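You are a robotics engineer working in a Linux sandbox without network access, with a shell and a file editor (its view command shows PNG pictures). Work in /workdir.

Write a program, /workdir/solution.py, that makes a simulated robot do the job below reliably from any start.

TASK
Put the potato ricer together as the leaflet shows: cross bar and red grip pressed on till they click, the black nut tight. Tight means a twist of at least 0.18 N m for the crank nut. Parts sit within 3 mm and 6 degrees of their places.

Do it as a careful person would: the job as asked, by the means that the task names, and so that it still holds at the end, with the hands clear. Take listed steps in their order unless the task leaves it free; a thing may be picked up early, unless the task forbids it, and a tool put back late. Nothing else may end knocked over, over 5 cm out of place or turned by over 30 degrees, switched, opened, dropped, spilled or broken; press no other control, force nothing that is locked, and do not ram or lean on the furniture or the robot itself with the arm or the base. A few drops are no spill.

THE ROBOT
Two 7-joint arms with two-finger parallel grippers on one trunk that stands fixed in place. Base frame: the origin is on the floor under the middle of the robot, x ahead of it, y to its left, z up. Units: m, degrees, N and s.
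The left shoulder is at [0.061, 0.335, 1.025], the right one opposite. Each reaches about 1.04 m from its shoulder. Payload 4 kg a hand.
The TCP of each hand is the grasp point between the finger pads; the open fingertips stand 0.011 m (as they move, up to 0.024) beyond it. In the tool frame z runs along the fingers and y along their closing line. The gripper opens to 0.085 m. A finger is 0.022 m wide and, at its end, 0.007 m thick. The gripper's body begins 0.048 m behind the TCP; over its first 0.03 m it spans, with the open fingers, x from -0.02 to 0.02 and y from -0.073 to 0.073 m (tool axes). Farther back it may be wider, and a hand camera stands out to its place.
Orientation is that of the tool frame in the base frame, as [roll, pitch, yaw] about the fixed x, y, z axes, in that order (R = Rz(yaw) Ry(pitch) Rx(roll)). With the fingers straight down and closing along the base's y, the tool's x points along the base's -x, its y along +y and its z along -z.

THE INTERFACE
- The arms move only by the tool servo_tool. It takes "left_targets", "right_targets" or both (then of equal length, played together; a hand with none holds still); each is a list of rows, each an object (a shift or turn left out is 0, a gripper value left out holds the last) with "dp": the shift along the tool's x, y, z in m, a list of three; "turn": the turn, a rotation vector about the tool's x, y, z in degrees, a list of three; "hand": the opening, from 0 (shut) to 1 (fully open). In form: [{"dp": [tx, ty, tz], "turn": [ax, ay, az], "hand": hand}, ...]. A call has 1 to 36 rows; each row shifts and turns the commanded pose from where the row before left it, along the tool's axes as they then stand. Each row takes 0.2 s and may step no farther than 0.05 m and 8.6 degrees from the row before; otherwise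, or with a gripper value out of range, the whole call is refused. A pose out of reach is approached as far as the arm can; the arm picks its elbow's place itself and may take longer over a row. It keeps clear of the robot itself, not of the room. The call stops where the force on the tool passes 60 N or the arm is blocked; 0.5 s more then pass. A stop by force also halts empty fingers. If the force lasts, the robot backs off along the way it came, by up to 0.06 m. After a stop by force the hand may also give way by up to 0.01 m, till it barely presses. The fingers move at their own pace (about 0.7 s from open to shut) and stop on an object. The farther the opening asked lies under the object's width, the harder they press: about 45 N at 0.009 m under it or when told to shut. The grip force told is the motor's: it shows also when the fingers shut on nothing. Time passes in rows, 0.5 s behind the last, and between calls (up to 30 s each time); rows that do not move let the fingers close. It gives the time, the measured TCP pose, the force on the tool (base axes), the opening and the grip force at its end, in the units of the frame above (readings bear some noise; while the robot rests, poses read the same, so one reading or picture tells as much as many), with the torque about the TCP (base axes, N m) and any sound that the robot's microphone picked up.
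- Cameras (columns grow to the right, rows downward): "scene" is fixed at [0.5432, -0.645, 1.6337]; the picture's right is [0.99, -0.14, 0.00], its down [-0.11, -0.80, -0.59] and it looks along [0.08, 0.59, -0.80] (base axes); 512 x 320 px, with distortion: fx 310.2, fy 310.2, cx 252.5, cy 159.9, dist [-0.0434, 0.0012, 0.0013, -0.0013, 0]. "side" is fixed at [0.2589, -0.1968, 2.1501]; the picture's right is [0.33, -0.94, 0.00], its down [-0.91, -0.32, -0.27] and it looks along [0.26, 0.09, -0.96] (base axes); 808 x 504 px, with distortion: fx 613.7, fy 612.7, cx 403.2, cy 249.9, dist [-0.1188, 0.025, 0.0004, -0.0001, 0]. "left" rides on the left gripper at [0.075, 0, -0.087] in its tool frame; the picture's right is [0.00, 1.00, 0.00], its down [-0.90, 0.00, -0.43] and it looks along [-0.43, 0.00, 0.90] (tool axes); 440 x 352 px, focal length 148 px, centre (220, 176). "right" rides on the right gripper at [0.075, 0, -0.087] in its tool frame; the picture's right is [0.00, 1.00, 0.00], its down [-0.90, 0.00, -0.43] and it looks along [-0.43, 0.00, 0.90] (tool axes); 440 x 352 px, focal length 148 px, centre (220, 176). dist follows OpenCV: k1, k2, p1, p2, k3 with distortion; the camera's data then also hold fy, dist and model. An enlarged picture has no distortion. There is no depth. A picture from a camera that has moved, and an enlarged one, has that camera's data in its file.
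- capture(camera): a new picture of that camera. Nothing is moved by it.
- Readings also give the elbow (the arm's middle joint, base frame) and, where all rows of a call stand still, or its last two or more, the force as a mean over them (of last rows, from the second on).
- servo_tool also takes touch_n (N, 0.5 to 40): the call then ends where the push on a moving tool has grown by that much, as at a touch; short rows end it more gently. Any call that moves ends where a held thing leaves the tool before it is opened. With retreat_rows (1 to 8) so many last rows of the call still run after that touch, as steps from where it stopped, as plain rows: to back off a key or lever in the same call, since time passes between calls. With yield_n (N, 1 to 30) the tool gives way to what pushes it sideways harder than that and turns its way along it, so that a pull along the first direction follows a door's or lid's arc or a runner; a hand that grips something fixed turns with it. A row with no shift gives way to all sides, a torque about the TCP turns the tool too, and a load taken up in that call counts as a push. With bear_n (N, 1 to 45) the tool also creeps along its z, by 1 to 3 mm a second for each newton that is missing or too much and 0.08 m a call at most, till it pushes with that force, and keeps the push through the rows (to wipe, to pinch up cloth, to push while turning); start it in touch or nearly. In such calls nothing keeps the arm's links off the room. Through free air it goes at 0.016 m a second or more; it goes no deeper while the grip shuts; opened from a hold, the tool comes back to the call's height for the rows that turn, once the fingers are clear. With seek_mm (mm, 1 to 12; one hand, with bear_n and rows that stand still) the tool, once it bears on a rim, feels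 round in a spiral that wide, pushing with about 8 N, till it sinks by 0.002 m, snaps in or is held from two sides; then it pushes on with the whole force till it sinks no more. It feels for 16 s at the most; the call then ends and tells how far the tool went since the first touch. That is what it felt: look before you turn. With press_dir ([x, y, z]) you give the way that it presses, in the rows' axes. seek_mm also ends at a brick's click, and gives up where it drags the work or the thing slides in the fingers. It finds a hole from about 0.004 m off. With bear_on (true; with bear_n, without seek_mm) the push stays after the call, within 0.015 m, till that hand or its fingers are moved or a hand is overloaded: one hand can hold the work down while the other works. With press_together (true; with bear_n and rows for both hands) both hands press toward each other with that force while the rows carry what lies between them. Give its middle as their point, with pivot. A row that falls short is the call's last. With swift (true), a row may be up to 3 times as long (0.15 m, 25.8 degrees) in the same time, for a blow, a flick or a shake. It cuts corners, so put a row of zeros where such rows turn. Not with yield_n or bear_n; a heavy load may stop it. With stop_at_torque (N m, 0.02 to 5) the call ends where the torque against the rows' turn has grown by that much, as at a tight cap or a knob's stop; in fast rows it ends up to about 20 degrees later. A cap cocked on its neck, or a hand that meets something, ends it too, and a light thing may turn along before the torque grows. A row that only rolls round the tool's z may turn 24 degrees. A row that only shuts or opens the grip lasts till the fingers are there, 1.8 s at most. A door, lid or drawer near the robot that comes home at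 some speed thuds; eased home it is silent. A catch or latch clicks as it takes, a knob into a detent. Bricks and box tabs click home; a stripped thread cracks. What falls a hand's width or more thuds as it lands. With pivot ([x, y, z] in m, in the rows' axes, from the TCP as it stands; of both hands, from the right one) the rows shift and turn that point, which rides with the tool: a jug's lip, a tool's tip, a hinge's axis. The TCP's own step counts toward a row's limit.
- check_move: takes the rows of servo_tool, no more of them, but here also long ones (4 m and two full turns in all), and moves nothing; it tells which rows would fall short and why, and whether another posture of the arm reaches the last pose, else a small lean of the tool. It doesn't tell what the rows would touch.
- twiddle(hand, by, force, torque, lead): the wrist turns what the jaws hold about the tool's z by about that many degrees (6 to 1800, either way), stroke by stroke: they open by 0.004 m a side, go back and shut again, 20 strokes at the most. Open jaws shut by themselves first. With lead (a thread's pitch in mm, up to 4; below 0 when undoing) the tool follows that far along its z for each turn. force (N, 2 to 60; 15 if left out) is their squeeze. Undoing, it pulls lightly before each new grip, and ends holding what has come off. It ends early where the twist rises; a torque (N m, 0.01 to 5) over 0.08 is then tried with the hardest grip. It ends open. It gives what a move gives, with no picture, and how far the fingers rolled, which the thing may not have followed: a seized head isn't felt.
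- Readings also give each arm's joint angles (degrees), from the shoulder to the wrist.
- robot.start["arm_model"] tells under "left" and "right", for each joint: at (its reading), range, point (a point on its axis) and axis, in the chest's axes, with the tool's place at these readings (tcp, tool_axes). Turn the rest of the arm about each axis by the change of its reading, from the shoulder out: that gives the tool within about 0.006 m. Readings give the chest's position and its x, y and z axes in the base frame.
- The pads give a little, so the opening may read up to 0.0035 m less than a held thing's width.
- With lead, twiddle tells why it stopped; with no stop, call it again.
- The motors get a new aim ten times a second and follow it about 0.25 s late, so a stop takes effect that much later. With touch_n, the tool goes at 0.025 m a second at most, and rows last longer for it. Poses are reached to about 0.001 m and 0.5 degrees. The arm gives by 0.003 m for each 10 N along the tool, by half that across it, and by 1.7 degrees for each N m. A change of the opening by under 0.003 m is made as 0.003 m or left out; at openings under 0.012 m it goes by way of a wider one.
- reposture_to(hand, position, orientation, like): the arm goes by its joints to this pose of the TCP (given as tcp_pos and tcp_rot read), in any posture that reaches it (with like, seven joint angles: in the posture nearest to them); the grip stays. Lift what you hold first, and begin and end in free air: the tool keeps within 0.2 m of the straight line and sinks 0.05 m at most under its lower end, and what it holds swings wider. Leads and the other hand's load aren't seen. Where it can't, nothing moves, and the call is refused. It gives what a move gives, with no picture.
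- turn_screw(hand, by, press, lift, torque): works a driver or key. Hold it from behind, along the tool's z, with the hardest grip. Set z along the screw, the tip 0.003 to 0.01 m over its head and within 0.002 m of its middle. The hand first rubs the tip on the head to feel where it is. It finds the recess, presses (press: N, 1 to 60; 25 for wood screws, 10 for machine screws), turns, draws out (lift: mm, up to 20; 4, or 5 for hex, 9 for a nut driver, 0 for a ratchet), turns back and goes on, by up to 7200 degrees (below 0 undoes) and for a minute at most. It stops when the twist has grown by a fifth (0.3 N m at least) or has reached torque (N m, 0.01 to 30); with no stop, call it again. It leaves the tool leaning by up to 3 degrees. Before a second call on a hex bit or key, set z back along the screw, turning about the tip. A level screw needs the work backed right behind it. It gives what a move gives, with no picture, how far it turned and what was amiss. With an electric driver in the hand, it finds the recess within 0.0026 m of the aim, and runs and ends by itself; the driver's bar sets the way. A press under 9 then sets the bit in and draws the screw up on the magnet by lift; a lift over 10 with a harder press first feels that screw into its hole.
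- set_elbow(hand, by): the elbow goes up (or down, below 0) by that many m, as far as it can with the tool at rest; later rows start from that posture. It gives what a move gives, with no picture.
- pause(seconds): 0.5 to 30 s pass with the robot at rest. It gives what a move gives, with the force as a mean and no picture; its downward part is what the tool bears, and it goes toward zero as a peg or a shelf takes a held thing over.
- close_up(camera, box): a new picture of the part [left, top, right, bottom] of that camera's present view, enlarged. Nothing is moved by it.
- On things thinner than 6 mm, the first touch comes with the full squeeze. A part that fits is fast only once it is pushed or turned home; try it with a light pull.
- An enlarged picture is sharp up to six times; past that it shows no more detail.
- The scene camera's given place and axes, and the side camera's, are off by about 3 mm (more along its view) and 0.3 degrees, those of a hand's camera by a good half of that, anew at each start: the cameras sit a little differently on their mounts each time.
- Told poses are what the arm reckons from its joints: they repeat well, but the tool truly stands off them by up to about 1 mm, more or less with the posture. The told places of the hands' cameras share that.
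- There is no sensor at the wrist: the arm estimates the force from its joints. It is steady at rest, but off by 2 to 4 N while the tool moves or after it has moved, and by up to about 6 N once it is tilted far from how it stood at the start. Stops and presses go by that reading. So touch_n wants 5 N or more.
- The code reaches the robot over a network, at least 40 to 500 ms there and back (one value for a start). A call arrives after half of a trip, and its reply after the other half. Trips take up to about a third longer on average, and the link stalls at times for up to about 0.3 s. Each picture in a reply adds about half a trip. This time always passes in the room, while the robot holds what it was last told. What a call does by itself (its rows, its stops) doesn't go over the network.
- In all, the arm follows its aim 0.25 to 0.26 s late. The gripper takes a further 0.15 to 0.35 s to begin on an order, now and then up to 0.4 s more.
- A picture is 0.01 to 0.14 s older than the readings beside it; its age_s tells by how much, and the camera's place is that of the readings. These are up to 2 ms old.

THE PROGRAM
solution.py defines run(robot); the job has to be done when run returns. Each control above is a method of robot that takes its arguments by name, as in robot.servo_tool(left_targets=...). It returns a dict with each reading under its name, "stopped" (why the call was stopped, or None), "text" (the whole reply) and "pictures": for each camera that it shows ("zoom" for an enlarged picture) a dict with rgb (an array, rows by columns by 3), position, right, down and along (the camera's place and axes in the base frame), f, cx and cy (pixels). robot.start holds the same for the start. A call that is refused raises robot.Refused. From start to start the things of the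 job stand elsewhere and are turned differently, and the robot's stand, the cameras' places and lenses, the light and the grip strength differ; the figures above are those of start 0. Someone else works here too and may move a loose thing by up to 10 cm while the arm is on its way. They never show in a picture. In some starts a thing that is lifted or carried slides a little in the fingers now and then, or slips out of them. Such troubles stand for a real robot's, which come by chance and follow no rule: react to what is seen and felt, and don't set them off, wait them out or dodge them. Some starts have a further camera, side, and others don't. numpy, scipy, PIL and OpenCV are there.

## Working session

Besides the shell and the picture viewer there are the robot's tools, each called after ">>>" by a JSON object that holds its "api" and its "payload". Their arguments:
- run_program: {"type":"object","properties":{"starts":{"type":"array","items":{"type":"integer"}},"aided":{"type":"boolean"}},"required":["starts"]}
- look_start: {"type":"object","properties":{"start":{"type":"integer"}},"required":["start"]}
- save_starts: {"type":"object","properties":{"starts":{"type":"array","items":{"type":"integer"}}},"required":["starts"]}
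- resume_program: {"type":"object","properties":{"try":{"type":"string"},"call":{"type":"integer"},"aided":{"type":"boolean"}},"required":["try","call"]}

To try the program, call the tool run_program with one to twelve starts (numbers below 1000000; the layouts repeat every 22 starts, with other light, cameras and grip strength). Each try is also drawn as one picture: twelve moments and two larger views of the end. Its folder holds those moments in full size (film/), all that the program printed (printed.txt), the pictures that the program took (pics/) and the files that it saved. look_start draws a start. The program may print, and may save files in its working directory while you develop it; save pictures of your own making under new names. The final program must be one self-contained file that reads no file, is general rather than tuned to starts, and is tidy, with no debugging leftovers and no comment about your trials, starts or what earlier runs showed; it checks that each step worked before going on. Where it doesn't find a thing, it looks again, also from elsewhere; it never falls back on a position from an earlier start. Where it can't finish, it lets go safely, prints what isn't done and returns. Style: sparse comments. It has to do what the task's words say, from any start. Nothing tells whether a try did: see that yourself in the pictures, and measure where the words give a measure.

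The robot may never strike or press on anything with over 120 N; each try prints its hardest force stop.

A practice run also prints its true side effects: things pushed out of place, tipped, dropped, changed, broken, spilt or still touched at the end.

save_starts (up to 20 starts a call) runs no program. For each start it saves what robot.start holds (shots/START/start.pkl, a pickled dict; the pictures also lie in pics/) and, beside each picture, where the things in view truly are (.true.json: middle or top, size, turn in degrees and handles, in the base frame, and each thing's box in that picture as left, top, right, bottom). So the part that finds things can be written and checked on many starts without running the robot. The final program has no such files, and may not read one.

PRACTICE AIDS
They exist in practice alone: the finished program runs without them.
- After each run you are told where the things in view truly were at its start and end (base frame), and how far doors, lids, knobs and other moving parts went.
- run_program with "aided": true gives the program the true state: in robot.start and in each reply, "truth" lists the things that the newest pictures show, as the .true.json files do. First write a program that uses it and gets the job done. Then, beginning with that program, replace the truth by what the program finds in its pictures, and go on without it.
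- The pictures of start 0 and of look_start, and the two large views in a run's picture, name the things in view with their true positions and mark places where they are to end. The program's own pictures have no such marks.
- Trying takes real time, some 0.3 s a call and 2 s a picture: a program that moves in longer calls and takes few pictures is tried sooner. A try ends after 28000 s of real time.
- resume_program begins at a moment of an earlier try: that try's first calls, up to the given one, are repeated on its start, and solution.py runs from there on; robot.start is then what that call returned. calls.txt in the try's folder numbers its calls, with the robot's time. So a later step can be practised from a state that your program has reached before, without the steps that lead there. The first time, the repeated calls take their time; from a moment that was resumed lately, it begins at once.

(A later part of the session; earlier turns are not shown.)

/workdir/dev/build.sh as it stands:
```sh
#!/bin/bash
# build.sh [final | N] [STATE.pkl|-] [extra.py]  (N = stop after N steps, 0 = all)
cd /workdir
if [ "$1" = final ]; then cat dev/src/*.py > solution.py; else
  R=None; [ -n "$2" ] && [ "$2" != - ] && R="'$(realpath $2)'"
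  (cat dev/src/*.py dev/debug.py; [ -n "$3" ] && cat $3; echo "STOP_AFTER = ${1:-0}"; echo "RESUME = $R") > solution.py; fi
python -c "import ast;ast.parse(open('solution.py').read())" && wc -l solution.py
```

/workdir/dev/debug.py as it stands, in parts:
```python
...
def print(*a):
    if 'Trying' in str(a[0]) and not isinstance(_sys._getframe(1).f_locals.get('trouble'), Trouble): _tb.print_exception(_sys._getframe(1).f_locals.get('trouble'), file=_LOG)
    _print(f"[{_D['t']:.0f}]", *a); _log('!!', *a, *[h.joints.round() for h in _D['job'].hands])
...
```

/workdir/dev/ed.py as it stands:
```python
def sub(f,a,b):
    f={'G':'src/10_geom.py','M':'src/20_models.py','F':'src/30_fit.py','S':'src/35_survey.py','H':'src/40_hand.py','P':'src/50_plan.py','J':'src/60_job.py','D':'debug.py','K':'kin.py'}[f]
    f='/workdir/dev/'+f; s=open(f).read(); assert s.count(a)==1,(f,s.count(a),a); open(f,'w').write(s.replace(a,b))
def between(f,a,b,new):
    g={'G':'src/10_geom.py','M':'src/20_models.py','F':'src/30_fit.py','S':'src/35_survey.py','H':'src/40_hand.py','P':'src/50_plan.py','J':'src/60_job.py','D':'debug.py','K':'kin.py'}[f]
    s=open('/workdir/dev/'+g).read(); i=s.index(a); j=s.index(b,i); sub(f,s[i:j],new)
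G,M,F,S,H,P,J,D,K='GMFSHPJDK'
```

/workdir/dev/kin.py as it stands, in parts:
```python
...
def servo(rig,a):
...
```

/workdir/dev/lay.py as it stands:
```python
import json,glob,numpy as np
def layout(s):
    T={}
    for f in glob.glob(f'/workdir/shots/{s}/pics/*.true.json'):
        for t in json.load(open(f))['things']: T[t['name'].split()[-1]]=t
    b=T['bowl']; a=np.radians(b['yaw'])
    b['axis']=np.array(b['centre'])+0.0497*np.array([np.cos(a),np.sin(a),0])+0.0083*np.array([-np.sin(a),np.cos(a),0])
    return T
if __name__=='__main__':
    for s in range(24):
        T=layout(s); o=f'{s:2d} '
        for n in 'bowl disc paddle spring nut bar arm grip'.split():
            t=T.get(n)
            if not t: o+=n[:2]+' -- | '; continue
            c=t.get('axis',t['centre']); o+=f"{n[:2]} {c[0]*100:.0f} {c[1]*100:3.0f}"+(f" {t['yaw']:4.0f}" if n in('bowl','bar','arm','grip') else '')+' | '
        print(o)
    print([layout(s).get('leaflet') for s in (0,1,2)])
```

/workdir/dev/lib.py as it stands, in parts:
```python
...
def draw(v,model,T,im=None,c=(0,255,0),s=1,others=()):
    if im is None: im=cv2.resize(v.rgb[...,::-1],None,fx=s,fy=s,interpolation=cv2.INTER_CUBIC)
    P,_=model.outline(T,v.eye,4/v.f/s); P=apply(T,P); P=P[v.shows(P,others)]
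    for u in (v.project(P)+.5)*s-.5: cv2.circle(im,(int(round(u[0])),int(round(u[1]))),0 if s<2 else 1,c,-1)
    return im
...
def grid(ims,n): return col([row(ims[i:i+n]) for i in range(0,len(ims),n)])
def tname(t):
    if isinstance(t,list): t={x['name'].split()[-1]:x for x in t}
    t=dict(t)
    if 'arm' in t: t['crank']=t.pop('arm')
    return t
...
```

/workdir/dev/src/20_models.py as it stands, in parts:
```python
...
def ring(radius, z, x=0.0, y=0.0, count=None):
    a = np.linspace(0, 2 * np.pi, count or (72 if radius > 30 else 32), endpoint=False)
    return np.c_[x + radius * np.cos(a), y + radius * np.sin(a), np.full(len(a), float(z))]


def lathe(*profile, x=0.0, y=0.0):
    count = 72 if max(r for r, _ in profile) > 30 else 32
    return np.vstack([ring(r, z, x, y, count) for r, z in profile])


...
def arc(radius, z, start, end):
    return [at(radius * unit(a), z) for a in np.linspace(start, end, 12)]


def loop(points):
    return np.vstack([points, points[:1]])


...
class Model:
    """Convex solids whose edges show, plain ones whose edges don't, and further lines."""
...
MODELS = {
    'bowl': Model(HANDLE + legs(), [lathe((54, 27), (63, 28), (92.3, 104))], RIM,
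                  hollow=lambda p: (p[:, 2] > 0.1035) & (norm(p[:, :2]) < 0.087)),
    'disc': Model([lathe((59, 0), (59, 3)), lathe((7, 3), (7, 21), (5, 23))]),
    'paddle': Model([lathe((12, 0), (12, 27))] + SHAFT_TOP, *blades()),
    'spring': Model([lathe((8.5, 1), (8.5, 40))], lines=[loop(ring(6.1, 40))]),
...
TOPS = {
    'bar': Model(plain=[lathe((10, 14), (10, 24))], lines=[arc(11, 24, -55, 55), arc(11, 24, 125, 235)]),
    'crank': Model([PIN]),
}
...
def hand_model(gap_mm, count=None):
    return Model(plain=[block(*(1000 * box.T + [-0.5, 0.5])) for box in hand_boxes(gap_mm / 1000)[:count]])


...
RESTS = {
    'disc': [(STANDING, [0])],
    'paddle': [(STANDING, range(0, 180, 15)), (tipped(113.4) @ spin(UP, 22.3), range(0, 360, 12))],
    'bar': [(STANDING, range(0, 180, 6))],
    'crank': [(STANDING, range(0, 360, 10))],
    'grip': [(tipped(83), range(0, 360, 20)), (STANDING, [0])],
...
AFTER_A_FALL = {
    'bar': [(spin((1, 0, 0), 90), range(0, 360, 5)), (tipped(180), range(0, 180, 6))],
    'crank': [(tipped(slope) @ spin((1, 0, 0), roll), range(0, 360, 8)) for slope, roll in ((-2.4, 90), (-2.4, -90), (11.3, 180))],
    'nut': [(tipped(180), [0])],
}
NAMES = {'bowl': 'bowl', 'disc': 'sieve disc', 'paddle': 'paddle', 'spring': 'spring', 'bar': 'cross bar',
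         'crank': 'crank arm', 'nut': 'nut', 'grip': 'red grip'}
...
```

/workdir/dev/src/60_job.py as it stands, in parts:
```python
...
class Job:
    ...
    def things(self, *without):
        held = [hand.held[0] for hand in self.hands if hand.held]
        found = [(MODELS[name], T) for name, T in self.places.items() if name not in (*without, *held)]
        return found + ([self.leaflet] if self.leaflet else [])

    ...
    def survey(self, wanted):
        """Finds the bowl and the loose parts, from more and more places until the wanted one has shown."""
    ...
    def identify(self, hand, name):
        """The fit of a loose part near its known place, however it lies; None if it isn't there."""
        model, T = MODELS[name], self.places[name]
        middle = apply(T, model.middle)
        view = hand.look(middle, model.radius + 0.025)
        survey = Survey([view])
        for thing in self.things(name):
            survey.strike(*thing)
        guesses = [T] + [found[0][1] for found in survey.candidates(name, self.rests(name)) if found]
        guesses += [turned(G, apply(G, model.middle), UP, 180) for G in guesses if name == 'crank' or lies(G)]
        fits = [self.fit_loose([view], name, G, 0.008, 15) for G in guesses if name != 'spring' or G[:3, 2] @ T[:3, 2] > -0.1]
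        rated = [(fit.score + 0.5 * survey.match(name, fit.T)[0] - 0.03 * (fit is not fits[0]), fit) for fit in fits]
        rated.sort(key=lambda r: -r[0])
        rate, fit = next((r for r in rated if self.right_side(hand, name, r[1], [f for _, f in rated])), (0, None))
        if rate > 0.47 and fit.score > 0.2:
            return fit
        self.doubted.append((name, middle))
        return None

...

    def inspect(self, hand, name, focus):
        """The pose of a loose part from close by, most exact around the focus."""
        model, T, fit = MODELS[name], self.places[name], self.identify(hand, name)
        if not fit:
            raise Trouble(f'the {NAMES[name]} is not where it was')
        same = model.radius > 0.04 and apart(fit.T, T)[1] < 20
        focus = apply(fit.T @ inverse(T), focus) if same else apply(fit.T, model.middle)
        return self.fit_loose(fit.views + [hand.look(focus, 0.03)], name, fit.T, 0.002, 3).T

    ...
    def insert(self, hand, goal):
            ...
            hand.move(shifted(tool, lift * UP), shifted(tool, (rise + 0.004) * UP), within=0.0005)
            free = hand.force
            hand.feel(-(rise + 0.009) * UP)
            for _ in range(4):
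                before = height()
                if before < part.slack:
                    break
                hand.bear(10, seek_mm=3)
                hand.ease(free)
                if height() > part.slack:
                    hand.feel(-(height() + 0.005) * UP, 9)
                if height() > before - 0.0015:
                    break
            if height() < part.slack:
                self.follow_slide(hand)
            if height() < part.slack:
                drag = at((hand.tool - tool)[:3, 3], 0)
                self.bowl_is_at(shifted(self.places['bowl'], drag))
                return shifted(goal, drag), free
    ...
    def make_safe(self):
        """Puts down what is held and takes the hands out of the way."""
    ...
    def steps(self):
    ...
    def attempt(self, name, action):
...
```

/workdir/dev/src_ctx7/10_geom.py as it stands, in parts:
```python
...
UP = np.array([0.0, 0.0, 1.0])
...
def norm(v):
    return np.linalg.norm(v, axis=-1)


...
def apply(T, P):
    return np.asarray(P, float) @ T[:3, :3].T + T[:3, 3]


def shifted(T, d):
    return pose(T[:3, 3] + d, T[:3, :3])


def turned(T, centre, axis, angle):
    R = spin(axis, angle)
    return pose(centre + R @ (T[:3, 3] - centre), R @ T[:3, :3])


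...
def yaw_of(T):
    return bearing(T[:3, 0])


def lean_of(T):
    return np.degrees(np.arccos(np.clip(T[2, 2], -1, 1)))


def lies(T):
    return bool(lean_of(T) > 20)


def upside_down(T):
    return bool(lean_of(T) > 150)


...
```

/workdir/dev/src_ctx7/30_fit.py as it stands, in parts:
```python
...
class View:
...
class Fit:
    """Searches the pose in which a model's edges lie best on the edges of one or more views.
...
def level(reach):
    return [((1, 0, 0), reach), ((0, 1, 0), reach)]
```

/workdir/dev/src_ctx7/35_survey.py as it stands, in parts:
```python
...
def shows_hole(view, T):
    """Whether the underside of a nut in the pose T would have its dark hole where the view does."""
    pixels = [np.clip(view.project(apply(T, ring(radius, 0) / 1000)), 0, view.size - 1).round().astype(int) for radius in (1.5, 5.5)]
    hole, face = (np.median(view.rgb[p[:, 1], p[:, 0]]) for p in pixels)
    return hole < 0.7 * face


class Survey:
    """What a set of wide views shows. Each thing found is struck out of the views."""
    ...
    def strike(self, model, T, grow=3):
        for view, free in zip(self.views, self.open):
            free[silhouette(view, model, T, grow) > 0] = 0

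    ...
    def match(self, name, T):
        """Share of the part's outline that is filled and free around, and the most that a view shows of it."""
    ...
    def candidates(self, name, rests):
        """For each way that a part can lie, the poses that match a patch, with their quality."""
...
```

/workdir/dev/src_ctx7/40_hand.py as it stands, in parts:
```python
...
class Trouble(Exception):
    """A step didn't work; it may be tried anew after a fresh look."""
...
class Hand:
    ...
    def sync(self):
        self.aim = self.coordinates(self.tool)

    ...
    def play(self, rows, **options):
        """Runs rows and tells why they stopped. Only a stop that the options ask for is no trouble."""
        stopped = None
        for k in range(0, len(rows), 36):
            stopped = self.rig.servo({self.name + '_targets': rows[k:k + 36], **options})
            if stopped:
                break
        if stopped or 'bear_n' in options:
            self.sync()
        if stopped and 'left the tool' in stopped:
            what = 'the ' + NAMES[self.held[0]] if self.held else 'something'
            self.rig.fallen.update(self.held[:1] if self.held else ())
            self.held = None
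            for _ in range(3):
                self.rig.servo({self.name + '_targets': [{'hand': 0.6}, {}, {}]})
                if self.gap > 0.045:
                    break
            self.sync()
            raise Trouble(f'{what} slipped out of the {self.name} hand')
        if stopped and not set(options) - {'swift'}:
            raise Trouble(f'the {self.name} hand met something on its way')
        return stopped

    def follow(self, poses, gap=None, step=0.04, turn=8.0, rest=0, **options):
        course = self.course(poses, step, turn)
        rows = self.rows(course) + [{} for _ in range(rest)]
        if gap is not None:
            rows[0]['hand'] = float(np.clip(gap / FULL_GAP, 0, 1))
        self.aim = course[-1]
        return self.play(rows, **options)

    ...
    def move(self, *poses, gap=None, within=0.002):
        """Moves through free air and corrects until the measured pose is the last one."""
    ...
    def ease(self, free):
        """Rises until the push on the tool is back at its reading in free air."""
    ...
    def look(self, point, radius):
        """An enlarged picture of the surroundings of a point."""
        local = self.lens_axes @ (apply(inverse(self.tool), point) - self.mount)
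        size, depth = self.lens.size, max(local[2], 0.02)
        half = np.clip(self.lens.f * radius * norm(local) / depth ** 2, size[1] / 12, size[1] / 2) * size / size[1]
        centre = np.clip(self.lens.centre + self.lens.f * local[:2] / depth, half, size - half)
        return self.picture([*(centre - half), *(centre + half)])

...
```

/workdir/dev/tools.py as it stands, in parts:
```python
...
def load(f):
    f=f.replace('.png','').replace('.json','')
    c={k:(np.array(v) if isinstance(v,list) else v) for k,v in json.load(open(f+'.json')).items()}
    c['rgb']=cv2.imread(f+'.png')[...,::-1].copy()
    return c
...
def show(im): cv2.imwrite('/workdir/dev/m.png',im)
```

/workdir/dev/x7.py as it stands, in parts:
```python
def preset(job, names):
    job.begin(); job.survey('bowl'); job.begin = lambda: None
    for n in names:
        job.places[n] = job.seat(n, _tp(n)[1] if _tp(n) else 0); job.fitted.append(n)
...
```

```bash
cd /workdir && cut -c1-230 runs/049_start103/log.txt; ls runs/049_start103 | grep jpg | tr '\n' ' '
```

```text
[173|6] calib left 0.65 [ 75.6   0.3 -85.8]
[173|7] calib right 0.57 [ 73.7   0.5 -86. ]
[176|12] truth {'disc': ([0.655, -0.019, 0.781], -46.0, 0), 'paddle': ([0.655, -0.018, 0.827], -33.0, 0), 'spring': ([0.655, -0.018, 0.821], 32.0, 0), 'arm': ([0.714, 0.279, 0.754], -29.0, 0), 'bar': ([0.679, 0.222, 0.752], 175.0,
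[176|12] survey 4 {'bowl': ([0.655, -0.019], 180, 0), 'disc': ([0.699, 0.243], 0, 0), 'paddle': ([0.628, 0.22], 28, 113), 'crank': ([0.773, 0.213], 180, 0), 'grip': ([0.674, 0.404], 40, 83), 'nut': ([0.565, -0.33], -3, 0)}
[176|12] STEP 0 bar
[176|16] truth {'arm': ([0.714, 0.279, 0.754], -29.0, 0), 'bar': ([0.679, 0.222, 0.752], 175.0, 180), 'nut': ([0.566, -0.33, 0.749], 164.0, 0), 'grip': ([0.66, 0.39, 0.753], -137.0, 85)}
[176|16] survey 4 {'bowl': ([0.655, -0.019], 180, 0), 'bar': ([0.682, 0.222], 175, 0), 'crank': ([0.683, 0.296], -29, 0), 'grip': ([0.672, 0.403], 41, 83), 'nut': ([0.565, -0.33], -1, 0)}
[176|18]   ident left bar [(0.66), (0.66), (0.56), (0.56)] 0.66 seen 1.00 err [-0.   0.5 -0. ] yaw -179.5 tilt 180.0/180 z [0.74, 0.764]
[176|18] plan bar right cost 10.7 stage [0.718 0.219 0.766] [-4. 52.  0.] -> [ 0.72 -0.26  1.02] [-90. -28.   0.] slide [0. 0.]
[192|23]   ident right bar [(0.66), (0.66), (0.66), (0.66)] 0.66 seen 0.74 err [-1.   1.3 -0. ] yaw -179.5 tilt 180.0/180 z [0.74, 0.764]
[192|24]   inspect bar 0.67 seen 0.49 err [-0.8  1.4 -0. ] yaw -179.5 tilt 180.0/180 z [0.74, 0.764]
[204|31]   held bar 0.51 gain 0.00 gap 0.0221 d [ 0. -0.  0.] rot 0.0 | nominal err [-0.8  1.   0. ] yaw 179.5 tilt 180.0/180 z [0.74, 0.764]
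[213|35]   held bar 0.39 gain 0.00 gap 0.0221 d [ 0. -0.  0.] rot 0.0 | nominal err [ 1.2 -0.2  0.9] yaw 177.2 tilt 99.6/99 z [0.918, 1.116]
[228|44]   held bar 0.48 gain 0.08 gap 0.0221 d [-2.3 -0.2  1.6] rot 0.3 | nominal err [-0.2 -0.2  1.9] yaw 178.2 tilt 99.6/99 z [0.918, 1.115]
[234|47]    * heard: thud | stopped in row 10 (left hand): the held thing left the tool; the commanded pose is now the measured one
[235|48]    * stopped in row 1 (left hand): the held thing left the tool; the commanded pose is now the measured one
[235|48] !! Trying again: something slipped out of the right hand. [  27.   73.   26.   28. -101.   74.   94.] [-65.  11. -33.  91.   7.  58.  -4.]
[235|49]   held bar 0.09 gain 0.00 gap 0.0 d [-2.3 -0.2  1.6] rot 0.3 | nominal err [ 23.4 -70.1 221.5] yaw 163.7 tilt 99.7/145 z [0.731, 0.863]
[242|51]   held bar 0.10 gain 0.00 gap 0.0 d [-2.3 -0.2  1.6] rot 0.3 | nominal err [-75.5 698.3 -24.3] yaw 13.0 tilt 0.2/145 z [0.731, 0.863]
[245|53]    feel True f [-0.6 -0.1  1.2] h -98.7
[256|57]   * repostured left [ 64.  34. 108. 102. -49.  74.  50.] [  5.   4.   9. 101.  -2.  54.   5.] ((0.0005196152422706593), (0.21209279532736655))
[258|62] truth {'arm': ([0.714, 0.279, 0.754], -29.0, 0), 'bar': ([0.696, -0.178, 0.797], 107.0, 145), 'nut': ([0.566, -0.33, 0.749], 164.0, 0), 'grip': ([0.66, 0.39, 0.753], -137.0, 85)}
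[258|62] survey 4 {'bowl': ([0.655, -0.019], 180, 0), 'bar': ([0.714, -0.159], 90, 0), 'crank': ([0.684, 0.296], -28, 0), 'grip': ([0.674, 0.403], 40, 83), 'nut': ([0.566, -0.329], -2, 0)}
[258|64]   ident right bar [(0.45), (0.45), (0.38), (0.37)] 0.45 seen 1.00 err [ 16.6  20.3 -45. ] yaw 164.7 tilt 180.0/145 z [0.731, 0.863]
[258|64] plan bar right cost 7.2 stage [ 0.711 -0.112  0.769] [92. 30.  0.] -> [ 0.72 -0.26  1.02] [-90. -50.   0.] slide [ 0.   -0.06]
[258|65]    cannot right [ 0.72   -0.2726  0.9758] [-90. -50.   0.]
[258|65] plan bar right cost 7.5 stage [ 0.714 -0.206  0.769] [-88.  20.   0.] -> [ 0.72 -0.26  1.02] [-90. -60.   0.] slide [ 0.   -0.06]
[270|69]   ident right bar [(0.33), (0.33), (0.33), (0.32)] 0.32 seen 0.75 err [  2.9  15.5 -43. ] yaw 176.0 tilt 180.0/146 z [0.731, 0.86]
[270|70]   inspect bar 0.34 seen 0.41 err [  3.   15.5 -43. ] yaw 175.8 tilt 180.0/146 z [0.731, 0.86]
[280|76]   held bar 0.43 gain 0.00 gap 0.0216 d [ 0. -0. -0.] rot 0.0 | nominal err [ -2.3  14.7 -43. ] yaw -179.2 tilt 180.0/146 z [0.731, 0.86]
[285|78]    feel False f [-0.2  0.8 -0.2] h -68.7
[288|81]   held bar 0.14 gain 0.00 gap 0.0216 d [ 0. -0. -0.] rot 0.0 | nominal err [  0.3  45.3 138.4] yaw -178.0 tilt 99.8/99 z [0.78, 0.977]
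[288|82]    cannot left [ 0.7203 -0.2292  1.0166] [ 88. -75.  -1.]
[304|91] !! Trying again: the fingers missed the cross bar. [ 10.  69. -28.  36. -53.  62.  96.] [-27.  70. -36.  36. -26.  90. -78.]
[310|94]   held bar 0.16 gain 0.00 gap 0.0216 d [ 0. -0. -0.] rot 0.0 | nominal err [  0.1  44.2 138.3] yaw -178.0 tilt 99.9/99 z [0.78, 0.977]
[314|96]   held bar 0.36 gain 0.00 gap 0.0216 d [ 0. -0. -0.] rot 0.0 | nominal err [-62.2 129.9 -15. ] yaw 179.8 tilt 179.7/176 z [0.768, 0.806]
[317|98]    feel True f [-1.9 -0.6  1. ] h -71.9
[322|105] truth {'arm': ([0.714, 0.279, 0.754], -29.0, 0), 'bar': ([0.779, -0.388, 0.752], 116.0, 180), 'nut': ([0.566, -0.33, 0.749], 164.0, 0), 'grip': ([0.66, 0.39, 0.753], -137.0, 85)}
[322|105] survey 4 {'bowl': ([0.655, -0.019], -180, 0), 'bar': ([0.781, -0.391], 116, 0), 'crank': ([0.684, 0.296], -29, 0), 'grip': ([0.673, 0.403], 41, 83), 'nut': ([0.566, -0.33], -1, 0)}
[322|107]   ident right bar [(0.55), (0.54), (0.48), (0.48)] 0.55 seen 1.00 err [0.8 0.1 0. ] yaw -179.7 tilt 180.0/180 z [0.74, 0.764]
[322|107] plan bar right cost 5.7 stage [ 0.8   -0.429  0.769] [-64.  30.  -0.] -> [ 0.72 -0.26  1.02] [-90. -50.   0.] slide [0. 0.]
[332|111]   ident right bar [(0.7), (0.7), (0.7), (0.7)] 0.70 seen 1.00 err [0.3 1.  0. ] yaw -179.6 tilt 180.0/180 z [0.74, 0.764]
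[332|112]   inspect bar 0.69 seen 0.51 err [0.4 1.1 0. ] yaw -179.6 tilt 180.0/180 z [0.74, 0.764]
[340|117]   held bar 0.71 gain 0.00 gap 0.0221 d [-0. -0.  0.] rot -0.0 | nominal err [ 0.2  1.  -0. ] yaw -179.6 tilt 180.0/180 z [0.74, 0.764]
[347|121]   held bar 0.44 gain 0.00 gap 0.0221 d [-0. -0.  0.] rot -0.0 | nominal err [0.1 0.5 1.3] yaw -179.5 tilt 100.0/100 z [0.919, 1.117]
[347|122]    cannot left [ 0.7211 -0.229   1.0185] [ 91. -75.   1.]
[361|131]   held bar 0.49 gain 0.14 gap 0.0221 d [-2.2 -0.2  0.8] rot 0.6 | nominal err [0.6 0.5 1.3] yaw -179.5 tilt 100.0/100 z [0.919, 1.116]
[376|137]   held bar 0.58 gain 0.02 gap 0.0221 d [-2.7 -0.3  1.8] rot 0.3 | nominal err [ 0.7 -1.2 -0.1] yaw 180.0 tilt 0.4/0 z [0.758, 0.784]
[379|139]    feel True f [-0.2  0.5 -0.8] h -94.0
[381|141] plan bar left cost 1.1 FINAL [0.62  0.521 0.77 ] [-60.  10.   0.] -> [ 0.655 -0.019  0.834] [ 0. 10.  0.] slide [0. 0.]
[386|148]   ident left bar [(0.78), (0.78), (0.67), (0.67)] 0.67 seen 1.00 err [-0.   0.6  0. ] yaw -180.0 tilt 0.0/0 z [0.74, 0.764]
[386|149]   inspect bar 0.67 seen 0.58 err [-0.2  0.7  0. ] yaw -180.0 tilt 0.0/0 z [0.74, 0.764]
[396|155]   held bar 0.65 gain 0.01 gap 0.0221 d [-0.3 -0.1  0.8] rot 1.3 | nominal err [0.3 1.  0. ] yaw -180.0 tilt 0.0/0 z [0.74, 0.764]
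[402|158]   bowl moved 0.9 score 0.57 err [-0.8  0.7] yaw 0.1 tilt 0.0/0 z [0.74, 0.844]
[402|159]   sight paddle 0.29 seen 1.00 d [-0.4 -0.6] err [-0.2 -0.4  0.5] yaw 0.1 tilt 0.0/0 z [0.773, 0.882]
[402|160]   held bar 0.58 gain 0.23 gap 0.0221 d [-1.  -0.1  4.2] rot -1.1 | nominal err [0.3 0.2 4.5] yaw -179.9 tilt 0.0/1 z [0.878, 0.905]
[407|164]    aligned [ 0.5   0.03 -0.08] 0.38deg
[410|165]    feel False f [-1.5 -0.7  6. ] h 1.0
[410|166]   held bar 0.56 gain 0.06 gap 0.0221 d [-0.1 -0.1  1.1] rot -0.8 | nominal err [-0.1 -0.   1. ] yaw -179.9 tilt 0.5/0 z [0.834, 0.858]
[412|167]    bear 18 {} f [-4.2  0.7 16.9] h 0.8
[418|173] STEP 1 None
[420|175]    aligned [ 0.22 -0.27 -0.05] 0.15deg
[422|176]    feel True f [-0.8  0.7  1.2] [ 0.661  -0.0192  0.8842]
[424|177]    bear 22 {} f [-6.   2.1 21.5] [ 0.6616 -0.0198  0.8837]
[426|178]    * heard: snap
[426|178]    bear 32 {} f [-9.4  4.  32.5] [ 0.6611 -0.0196  0.8827]
[433|188] truth {'arm': ([0.714, 0.279, 0.754], -29.0, 0), 'nut': ([0.566, -0.33, 0.749], 164.0, 0), 'grip': ([0.66, 0.39, 0.753], -137.0, 85)}
[433|188] survey 4 {'bowl': ([0.655, -0.02], -180, 0), 'crank': ([0.684, 0.297], -29, 0), 'grip': ([0.674, 0.403], 40, 83), 'nut': ([0.567, -0.33], 0, 0)}
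[433|189]   ident left crank [(0.49), (0.49), (0.34), (0.34)] 0.49 seen 1.00 err [0.2 0.7 0. ] yaw 0.2 tilt 0.0/0 z [0.74, 0.768]
[439|192]   ident left crank [(0.47), (0.47), (0.33), (0.33)] 0.47 seen 1.00 err [0.9 0.4 0. ] yaw 0.2 tilt 0.0/0 z [0.74, 0.768]
[439|193]   inspect crank 0.43 seen 0.64 err [1.  0.3 0. ] yaw 0.1 tilt 0.0/0 z [0.74, 0.768]
[446|198]   held crank 0.44 gain 0.02 gap 0.0221 d [-0.8  0.1  1.3] rot 0.9 | nominal err [ 0.7 -0.1  0. ] yaw 0.1 tilt 0.0/0 z [0.74, 0.768]
[453|201]   held crank 0.44 gain 0.02 gap 0.0221 d [-1.5 -0.2  1.6] rot 1.9 | nominal err [ 0.4 -0.1  0.5] yaw -2.7 tilt 87.8/88 z [0.94, 1.032]
[466|210]   held crank 0.37 gain 0.18 gap 0.0175 d [-2.3  0.   1.5] rot -0.1 | nominal err [ 1.2 -0.1  0.5] yaw -7.7 tilt 87.8/88 z [0.94, 1.031]
[478|215]   held crank 0.39 gain 0.00 gap 0.0175 d [-2.4 -0.   1.7] rot -0.1 | nominal err [-0.1  1.4 -0.6] yaw -0.1 tilt 168.9/168 z [0.745, 0.79]
[481|217]    feel True f [ 0.4 -1.6  0.5] h -105.1
[491|222] FLIPPED
[491|226] truth {'arm': ([0.579, 0.14, 0.747], -31.0, 168), 'nut': ([0.566, -0.33, 0.749], 164.0, 0), 'grip': ([0.66, 0.39, 0.753], -137.0, 85)}
[491|226] survey 4 {'bowl': ([0.655, -0.02], 180, 0), 'crank': ([0.606, 0.114], 145, 0), 'grip': ([0.674, 0.403], 40, 83), 'nut': ([0.566, -0.33], -3, 0)}
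[491|226] PHOTO crank [0.579 0.14  0.747] -31.0 168 [0.724, 0.77]
[503|235] !! c-p 2 n-p -163 c-b 149 n [ 0.566 -0.33 ] 0.74 tilt 168 clicks 1 twist 0 cpu 38 [ 20.   4.  26. 101.  -5.  54.   7.] [ -1.   4.   3. 100.  -2.  54.   4.]
dbg_001_ident_bar.jpg dbg_002_insp_bar.jpg dbg_003_held_bar.jpg dbg_004_held_bar.jpg dbg_005_held_bar.jpg dbg_006_held_bar.jpg dbg_007_held_bar.jpg dbg_008_ident_bar.jpg dbg_009_insp_bar.jpg dbg_010_held_bar.jpg dbg_011_held_bar.jpg dbg_012_held_bar.jpg dbg_013_held_bar.jpg dbg_014_ident_bar.jpg dbg_015_insp_bar.jpg dbg_016_held_bar.jpg dbg_017_held_bar.jpg dbg_018_held_bar.jpg dbg_019_held_bar.jpg dbg_020_insp_bar.jpg dbg_021_held_bar.jpg dbg_022_sight_bar.jpg dbg_023_held_bar.jpg dbg_024_held_bar.jpg dbg_025_ident_crank.jpg dbg_026_insp_crank.jpg dbg_027_held_crank.jpg dbg_028_held_crank.jpg dbg_029_held_crank.jpg dbg_030_held_crank.jpg dbg_031_x_crank.jpg dbg_032_x_crank.jpg dbg_033_x_crank.jpg dbg_034_x_crank.jpg dbg_035_x_crank.jpg dbg_036_x_crank.jpg 
```

View /workdir/runs/049_start103/film.png

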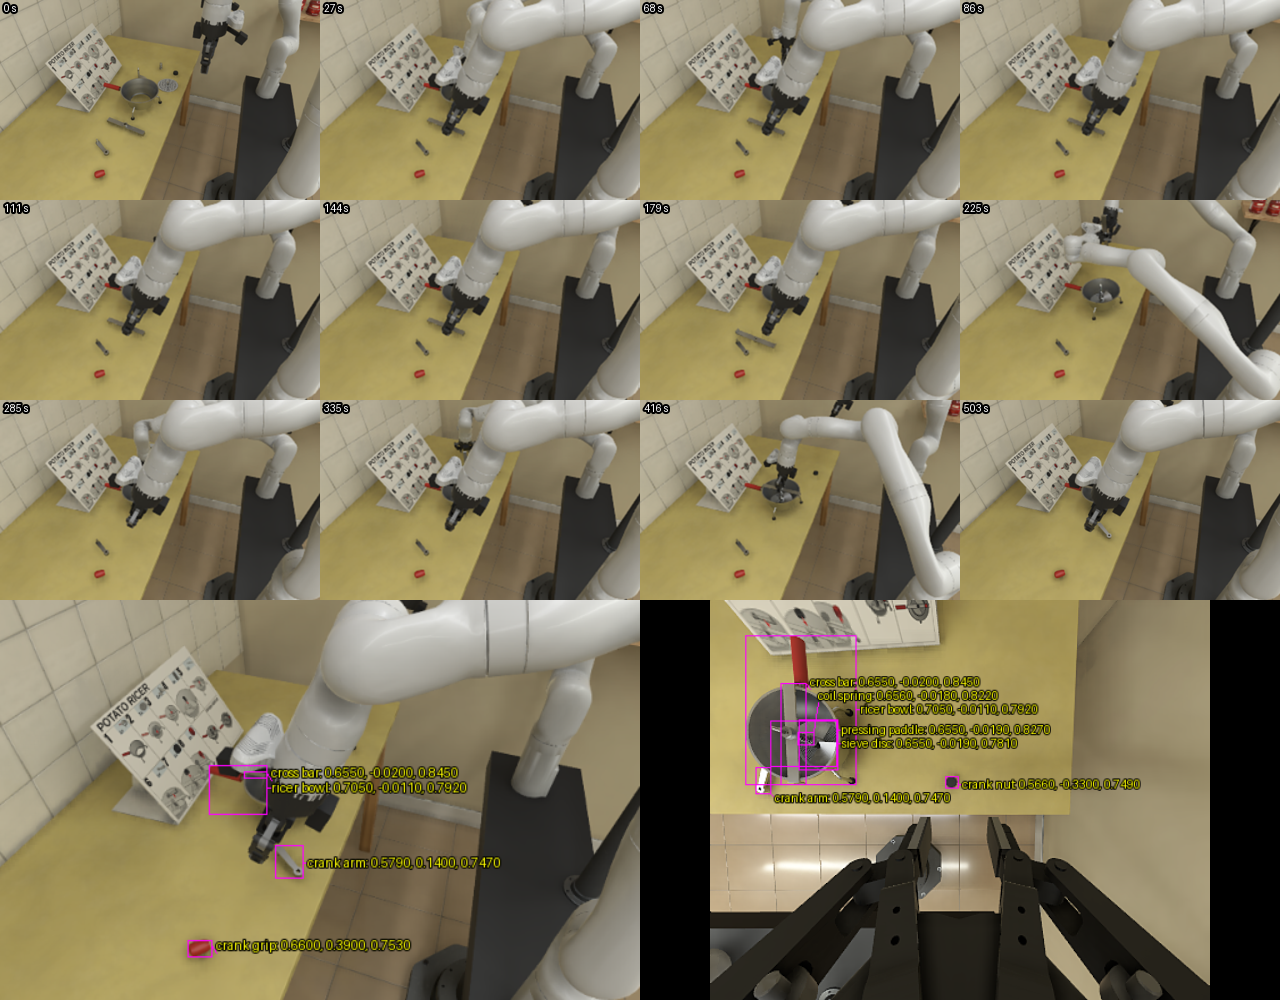

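```bash
cd /workdir/dev; tail -22 ../runs/049_start103/calls.txt | tr '\n' ';'; cat > t_ud3.py <<'E'
from lib import *
ims=[]
def stat(v,T): return [Fit([v],M,T,level(r)).score for M,r in ((TOPS['crank'],.002),(A,.001),(B,.002))]
A=Model(plain=[lathe((10,0),(10,12))],lines=[arc(11,12,-42,42)])
B=Model(plain=[lathe((3,6),(3,27),x=72)],lines=[loop(ring(3.6,27.5,x=72))])
for f in sorted(glob.glob('../runs/049*/dbg_*_x_crank.pkl')):
    d=pickle.load(open(f,'rb')); v=View(d['views'][0]); h=min(d['hands'],key=lambda h:norm(h[0][:3,3]-v.eye)); v.blockers=[(hand_model(round(h[1]*1000),11),h[0])]
    s=Survey([v]); [s.strike(MODELS[n],T) for n,T in d['places'].items() if n!='crank']
    out=[]; im=v.rgb[...,::-1].copy()
    for c in s.candidates('crank',RESTS['crank']+AFTER_A_FALL['crank']):
        if c:
            g=max((Fit([v],MODELS['crank'],G,level(.008),[(UP,15)]) for G in (c[0][1],turned(c[0][1],apply(c[0][1],MODELS['crank'].middle),UP,180))),key=lambda g:g.score)
            out.append((round(lean_of(g.T)),round(yaw_of(g.T)),round(float(g.score),2),round(float(s.match('crank',g.T)[0]),2)))
            if not lies(g.T): out.append(np.round(stat(v,g.T),2))
            if upside_down(g.T): draw(v,MODELS['crank'],g.T,im)
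    print(round(v.eye[2],2),out); ims.append(im)
show(grid(ims,3))
o=[]
for f in sorted(glob.glob('../runs/0[234]*/dbg_*insp_crank.pkl')+glob.glob('../runs/0[234]*/dbg_*ident_crank.pkl')):
    d=pickle.load(open(f,'rb')); t=tname(d['truth']).get('crank')
    if not t or t['tilt']>5 or lies(d['T']): continue
    v=View(d['views'][0]); h=min(d['hands'],key=lambda h:norm(h[0][:3,3]-v.eye)); v.blockers=[(hand_model(round(h[1]*1000),11),h[0])]
    o.append((v.eye[2],*stat(v,d['T'])))
o=np.array(o)
for m in (o[:,0]>1.1,o[:,0]<=1.1): print(m.sum(),np.percentile(o[m,1:],[0,5,25,50],axis=0).T.round(2))
E
python t_ud3.py
```

```text
341 477.7 s servo_tool;342 477.9 s close_up;343 479.0 s servo_tool;344 480.7 s servo_tool;345 481.9 s servo_tool;346 482.8 s servo_tool;347 484.2 s servo_tool;348 490.5 s servo_tool;349 491.4 s servo_tool;350 491.5 s close_up;351 491.7 s close_up;352 491.9 s close_up;353 492.1 s close_up;354 493.3 s close_up;355 493.5 s close_up;356 496.1 s servo_tool;357 496.2 s close_up;358 496.4 s close_up;359 498.8 s servo_tool;360 498.9 s close_up;361 499.2 s close_up;362 502.6 s servo_tool;1.19 [(0, -37, 0.37, 0.83), array([0.04, 0.15, 0.11]), (90, -33, 0.34, 0.19), (90, 148, 0.32, 0.15), (169, -30, 0.47, 0.85)]
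1.19 [(0, -37, 0.37, 0.84), array([0.04, 0.18, 0.13]), (90, -33, 0.34, 0.19), (90, 148, 0.32, 0.15), (169, -30, 0.47, 0.85)]
0.95 [(0, -29, 0.4, 0.92), array([0.2 , 0.24, 0.23]), (90, -28, 0.35, 0.3), (90, 151, 0.33, 0.21), (169, -30, 0.51, 0.94)]
0.95 [(0, -32, 0.34, 0.92), array([0.14, 0.13, 0.2 ]), (90, -28, 0.29, 0.3), (90, 151, 0.27, 0.26), (169, -31, 0.39, 0.92)]
0.91 [(0, -35, 0.4, 0.91), array([0.18, 0.06, 0.27]), (90, -31, 0.33, 0.28), (90, 149, 0.3, 0.24), (169, -31, 0.5, 0.92)]
0.91 [(0, -35, 0.35, 0.91), array([0.15, 0.08, 0.22]), (90, -30, 0.27, 0.3), (90, 150, 0.25, 0.25), (169, -31, 0.4, 0.9)]
45 [[0.   0.13 0.39 0.41]
 [0.   0.   0.49 0.56]
 [0.   0.03 0.38 0.43]]
53 [[0.32 0.36 0.41 0.43]
 [0.32 0.36 0.44 0.49]
 [0.32 0.34 0.37 0.41]]
```

View /workdir/dev/m.png

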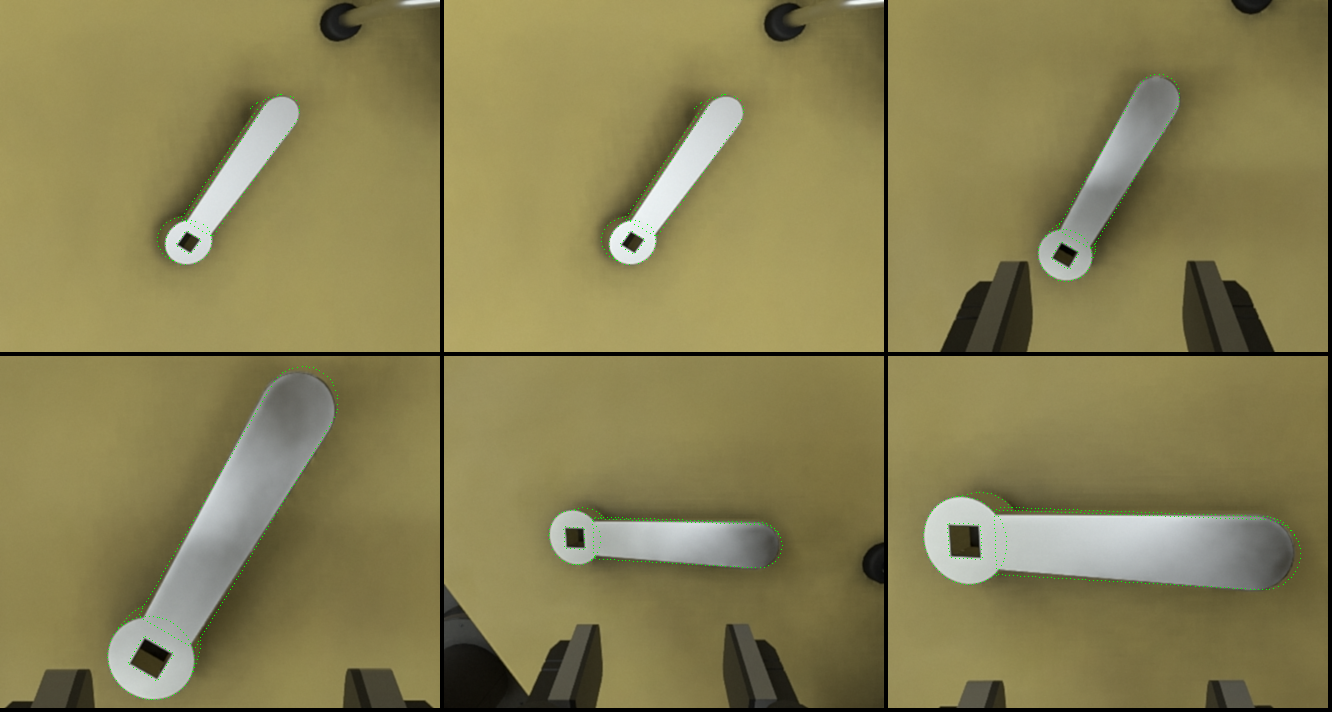

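```bash
cd /workdir/dev && cat > e_tmp.py <<'E'
from ed import *
between(J,"        rated = [(fit.score + 0.5","    def inspect(self",'''        wrong = self.wrong_way_up(hand, name, fits)
        rates = [fit.score + 0.5 * survey.match(name, fit.T)[0] - 0.03 * (fit is not fits[0]) - (fit in wrong) for fit in fits]
        fit = fits[int(np.argmax(rates))]
        if max(rates) > 0.47 and fit.score > 0.2:
            return fit
        self.doubted.append((name, middle))
        return None

    def wrong_way_up(self, hand, name, fits):
        """The fits that turn up another side than the one that shows; the outline doesn't tell that."""
        over, standing = [fit for fit in fits if upside_down(fit.T)], [fit for fit in fits if not lies(fit.T)]
        if name == 'nut':
            return [fit for fit in over if not shows_hole(fit.views[0], fit.T)]
        if not (name in TOPS and over and standing):
            return []
        T = max(standing, key=lambda fit: fit.score).T
        top = Fit([hand.look(apply(T, TOPS[name].middle), 0.025)], TOPS[name], T, level(0.002), others=self.things(name))
        return over if top.score > 0.26 else standing

''')
between(H,"            what = 'the ' + NAMES","        if stopped and not set(options)","""            next((hand for hand in self.rig.hands if f'({hand.name} hand)' in stopped), self).lose()
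""")
sub(H,"""    def follow(self, poses,""",'''    def lose(self):
        what = 'the ' + NAMES[self.held[0]] if self.held else 'something'
        self.rig.fallen.update(self.held[:1] if self.held else ())
        self.held = None
        for _ in range(3):
            self.rig.servo({self.name + '_targets': [{'hand': 0.6}, {}, {}]})
            if self.gap > 0.045:
                break
        self.sync()
        raise Trouble(f'{what} slipped out of the {self.name} hand')

    def follow(self, poses,''')
sub(J,"""        hand.ease(free)
        hand.move(shifted(tool, 0.033 * UP), within=0.004)
""","""        with contextlib.suppress(Trouble):  # lifting off may be reported as the loss of a held thing
            hand.ease(free)
        hand.move(shifted(tool, 0.033 * UP), within=0.004)
""")
E
python e_tmp.py; cd ..; cat dev/x7.py | sed '/^def experiment/,$d' > dev/x8.py; cat >> dev/x8.py <<'E'
def experiment(job):
    def run():
        preset(job, ['disc', 'paddle', 'spring', 'bar']); job.rig.fallen.add('crank')
        for step in job.steps()[5:6]: job.attempt(*step[1:])
        job.make_safe()
    job.run = run
E
dev/build.sh 0 shots/103/start.pkl dev/x8.py
```

```text
2113 solution.py
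```

>>> {"api": "resume_program", "payload": {"try": "049_start103", "call": 349, "aided": true}}

```text
start 103: the program ran to its end; ended at 906 s after 310 calls; force stops 0; side effects: ricer bridge on the floor; ricer crank is still touched; picture: runs/050_start103/film.png
truly, at the start (base frame, m): ricer bowl middle [0.711, -0.01, 0.792], turned 180.0 degrees; sieve disc middle [0.579, -0.216, 0.751], turned -59.0 degrees; pressing paddle middle [0.737, -0.179, 0.794], turned 0.0 degrees; coil spring middle [0.667, -0.356, 0.76], turned 5.0 degrees; crank arm middle [0.714, 0.279, 0.754], turned -29.0 degrees; cross bar middle [0.67, 0.141, 0.752], turned 173.0 degrees; crank nut middle [0.566, -0.33, 0.749], turned 164.0 degrees; crank grip middle [0.66, 0.39, 0.753], turned -137.0 degrees
truly, at the end (base frame, m): ricer bowl middle [0.695, 0.034, 0.792], turned 171.0 degrees; sieve disc middle [0.644, 0.033, 0.781], turned -55.0 degrees; pressing paddle middle [0.7, 0.347, 0.764], turned -42.0 degrees; coil spring middle [0.615, 0.376, 0.748], turned 123.0 degrees; crank arm middle [0.614, 0.011, 0.906], turned -51.0 degrees; cross bar middle [0.431, 0.428, 0.011], turned -107.0 degrees; crank nut middle [0.566, -0.33, 0.749], turned 164.0 degrees; crank grip middle [0.662, 0.388, 0.753], turned -66.0 degrees; potato ricer leaflet middle [0.99, -0.085, 0.873], turned -86.0 degrees
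[595] Trying again: the paddle is not in its place.
[633] Trying again: the paddle is not in its place.
[673] Trying again: the paddle is not in its place.
[711] Trying again: the paddle is not in its place.
[749] Trying again: the paddle is not in its place.
[783] Trying again: the paddle is not in its place.
[825] Trying again: the paddle is not in its place.
[867] Trying again: the paddle is not in its place.
[876] Trying again: the crank arm slipped out of the left hand.
Traceback (most recent call last):
  File "solution.py", line 2072, in run
    try: job.run()
         ~~~~~~~^^
  File "solution.py", line 2109, in run
    for step in job.steps()[5:6]: job.attempt(*step[1:])
                                  ~~~~~~~~~~~^^^^^^^^^^^
  File "solution.py", line 1979, in g
    r = f(self, *a, **k)
  File "solution.py", line 1900, in attempt
    raise trouble
  File "solution.py", line 1897, in attempt
    return action()
  File "solution.py", line 1683, in put_on
    T, free = self.insert(hand, move.goal)
              ~~~~~~~~~~~^^^^^^^^^^^^^^^^^
  File "solution.py", line 1619, in insert
    self.sight(hand, name, hand.pulled_in(shifted(goal @ inverse(hand.held[1]), (lift + part.sag) * UP)))
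    ~~~~~~~~~~^^^^^^^^^^^^^^^^^^^^^^^^^^^^^^^^^^^^^^^^^^^^^^^^^^^^^^^^^^^^^^^^^^^^^^^^^^^^^^^^^^^^^^^^^^^
  File "solution.py", line 1979, in g
    r = f(self, *a, **k)
  File "solution.py", line 1382, in sight
    raise Trouble(f'the {NAMES[under]} is not in its place')
<run_path>.Trouble: the paddle is not in its place
[906] c-p -9 n-p -154 c-b 138 n [ 0.566 -0.33 ] 0.74 tilt 2 clicks 0 twist 0 cpu 91
```

```bash
cd /workdir && head -40 runs/050_start103/log.txt | cut -c1-420
```

```text
[500|6] calib left 0.62 [ 75.4   0.2 -85.5]
[500|7] calib right 0.57 [ 73.7   0.5 -86. ]
[503|12] truth {'disc': ([0.644, 0.033, 0.781], -55.0, 0), 'paddle': ([0.7, 0.347, 0.764], -42.0, 114), 'spring': ([0.615, 0.376, 0.748], 123.0, 90), 'arm': ([0.593, 0.134, 0.747], -30.0, 168), 'bar': ([0.431, 0.428, 0.011], -107.0, 90), 'nut': ([0.566, -0.33, 0.749], 164.0, 0), 'grip': ([0.662, 0.388, 0.753], -66.0, 85)}
[503|12] survey 4 {'bowl': ([0.644, 0.034], 172, 0), 'paddle': ([0.749, 0.349], 135, 113), 'bar': ([0.633, 0.102], 144, 0), 'grip': ([0.675, 0.402], 40, 83), 'nut': ([0.566, -0.329], 0, 0), 'spring': ([0.606, 0.373], 0, 0)}
[503|12] STEP 0 crank
[503|16] truth {'arm': ([0.593, 0.134, 0.747], -30.0, 168), 'nut': ([0.566, -0.33, 0.749], 164.0, 0), 'grip': ([0.662, 0.388, 0.753], -66.0, 85)}
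[503|16] survey 4 {'bowl': ([0.644, 0.034], 172, 0), 'crank': ([0.621, 0.11], 147, 0), 'grip': ([0.675, 0.402], 40, 83), 'nut': ([0.566, -0.33], -1, 0)}
[503|18]   ident left crank [(0.48), (0.38), (0.38), (0.34)] 0.48 seen 1.00 err [-0.   0.8 -0. ] yaw -0.3 tilt 168.7/168 z [0.724, 0.77]
[503|18] plan crank left cost 3.8 stage [0.598 0.132 0.777] [-30.  40.   0.] -> [0.58 0.2  1.02] [ 90. -51.   0.] slide [0.02 0.03]
[516|22]   ident left crank [(0.48), (0.48), (0.38), (0.36)] 0.48 seen 1.00 err [ 1.1 -1.5 -0. ] yaw -0.4 tilt 168.7/168 z [0.724, 0.77]
[516|23]   inspect crank 0.44 seen 0.66 err [ 0.2 -1.1 -0. ] yaw 1.2 tilt 168.7/168 z [0.724, 0.77]
[526|28]   held crank 0.58 gain 0.09 gap 0.0175 d [-0.8 -0.1  4. ] rot 7.1 | nominal err [ 0.1  0.8 -0. ] yaw 0.2 tilt 168.7/168 z [0.724, 0.77]
[530|30]    feel False f [-3.1 -2.5 -1.9] h -103.5
[535|33]   held crank 0.41 gain 0.01 gap 0.0175 d [-0.5 -0.3  4.9] rot 9.8 | nominal err [ 0.8 -0.   0.5] yaw 1.1 tilt 99.9/100 z [0.937, 1.03]
[549|42]   held crank 0.44 gain 0.25 gap 0.0221 d [-3.2 -0.   1.3] rot 0.8 | nominal err [ 1.3 -0.   1.5] yaw 0.1 tilt 99.9/100 z [0.936, 1.029]
[561|47]   held crank 0.24 gain 0.07 gap 0.0216 d [-3.4 -0.1  4. ] rot 3.9 | nominal err [-1.3  5.9  2.2] yaw 7.0 tilt 0.2/5 z [0.753, 0.789]
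[564|49]    feel True f [ 0.3 -1.6  2.8] h -120.0
[567|51] plan crank left cost 0.1 FINAL [0.546 0.209 0.768] [-15.  10.   0.] -> [0.644 0.034 0.859] [-42.  10.   0.] slide [0. 0.]
[578|57]   ident left crank [(0.5), (0.44), (0.44), (0.39)] 0.44 seen 1.00 err [0.2 0.2 0. ] yaw -0.6 tilt 0.0/0 z [0.74, 0.768]
[578|58]   inspect crank 0.4 seen 0.62 err [ 0.4 -0.1  0. ] yaw -0.6 tilt 0.0/0 z [0.74, 0.768]
[591|66]   held crank 0.49 gain 0.03 gap 0.0221 d [-0.8 -0.4  1. ] rot 0.4 | nominal err [ 0.2 -0.5  0. ] yaw -0.6 tilt 0.0/0 z [0.74, 0.768]
[595|69]   bowl moved 0.9 score 0.52 err [-1.   0.9] yaw 0.6 tilt 0.0/0 z [0.74, 0.844]
[595|70] fail sight [(0.52), (0.24), (0.1), (0.09)]
[595|70] !! Trying again: the paddle is not in its place. [ 34.  37.  12.  80. -13.  55.  24.] [ 23.   4.  29. 101.  -5.  54.   7.]
[595|71]   held crank 0.39 gain -0.00 gap 0.0221 d [-1.2 -0.4  2. ] rot -0.5 | nominal err [-0.1 -0.1 -0.6] yaw 0.0 tilt 0.5/0 z [0.894, 0.923]
[600|73]   held crank 0.45 gain 0.01 gap 0.0221 d [-1.  -0.4  1. ] rot 0.4 | nominal err [ 0.5 -0.2 -0.4] yaw -0.7 tilt 0.3/1 z [0.759, 0.788]
[603|75]    feel True f [-2.3 -0.5  0.8] h -119.0
[608|82] truth {'arm': ([0.579, -0.14, 0.754], -37.0, 0), 'nut': ([0.566, -0.33, 0.749], 164.0, 0), 'grip': ([0.662, 0.388, 0.753], -66.0, 85)}
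[608|82] survey 4 {'bowl': ([0.643, 0.034], 172, 0), 'crank': ([0.553, -0.117], -38, 0), 'grip': ([0.647, 0.376], -138, 83), 'nut': ([0.567, -0.33], 0, 0)}
[608|84]   ident right crank [(0.39), (0.39), (0.39), (0.33)] 0.39 seen 1.00 err [ 0.5  0.5 -0. ] yaw -1.0 tilt 0.0/0 z [0.74, 0.768]
[608|84] plan crank left cost 0.2 FINAL [ 0.552 -0.118  0.768] [-38.  10.   0.] -> [0.643 0.032 0.859] [-45.  10.   0.] slide [0. 0.]
[619|88]   ident left crank [(0.53), (0.49), (0.49), (0.42)] 0.49 seen 1.00 err [ 0.3  0.6 -0. ] yaw -0.5 tilt 0.0/0 z [0.74, 0.768]
[619|89]   inspect crank 0.44 seen 0.62 err [ 0.6  0.3 -0. ] yaw 0.1 tilt 0.0/0 z [0.74, 0.768]
[628|94]   held crank 0.44 gain 0.01 gap 0.0221 d [-1.1 -0.   0.7] rot 1.1 | nominal err [ 0.4 -0.  -0. ] yaw 0.1 tilt 0.0/0 z [0.74, 0.768]
[633|97]   bowl moved 0.0 score 0.56 err [-1.   0.9] yaw 0.6 tilt 0.0/0 z [0.74, 0.844]
[633|98] fail sight [(0.56), (0.22), (0.07), (0.1)]
[633|98] !! Trying again: the paddle is not in its place. [ 33.  40.  10.  72. -11.  59.  24.] [ 23.   4.  29. 101.  -5.  54.   7.]
[633|99]   held crank 0.36 gain 0.03 gap 0.0221 d [-2.1  0.1  4.2] rot -2.7 | nominal err [0.7 0.2 0.8] yaw 0.0 tilt 0.4/0 z [0.893, 0.921]
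[637|101]   held crank 0.44 gain 0.00 gap 0.0221 d [-2.  -0.   0.7] rot 2.4 | nominal err [ 1.1 -0.1  0.1] yaw 0.1 tilt 0.6/0 z [0.761, 0.789]
[640|103]    feel True f [-1.  -2.2  1.9] h -118.9
```

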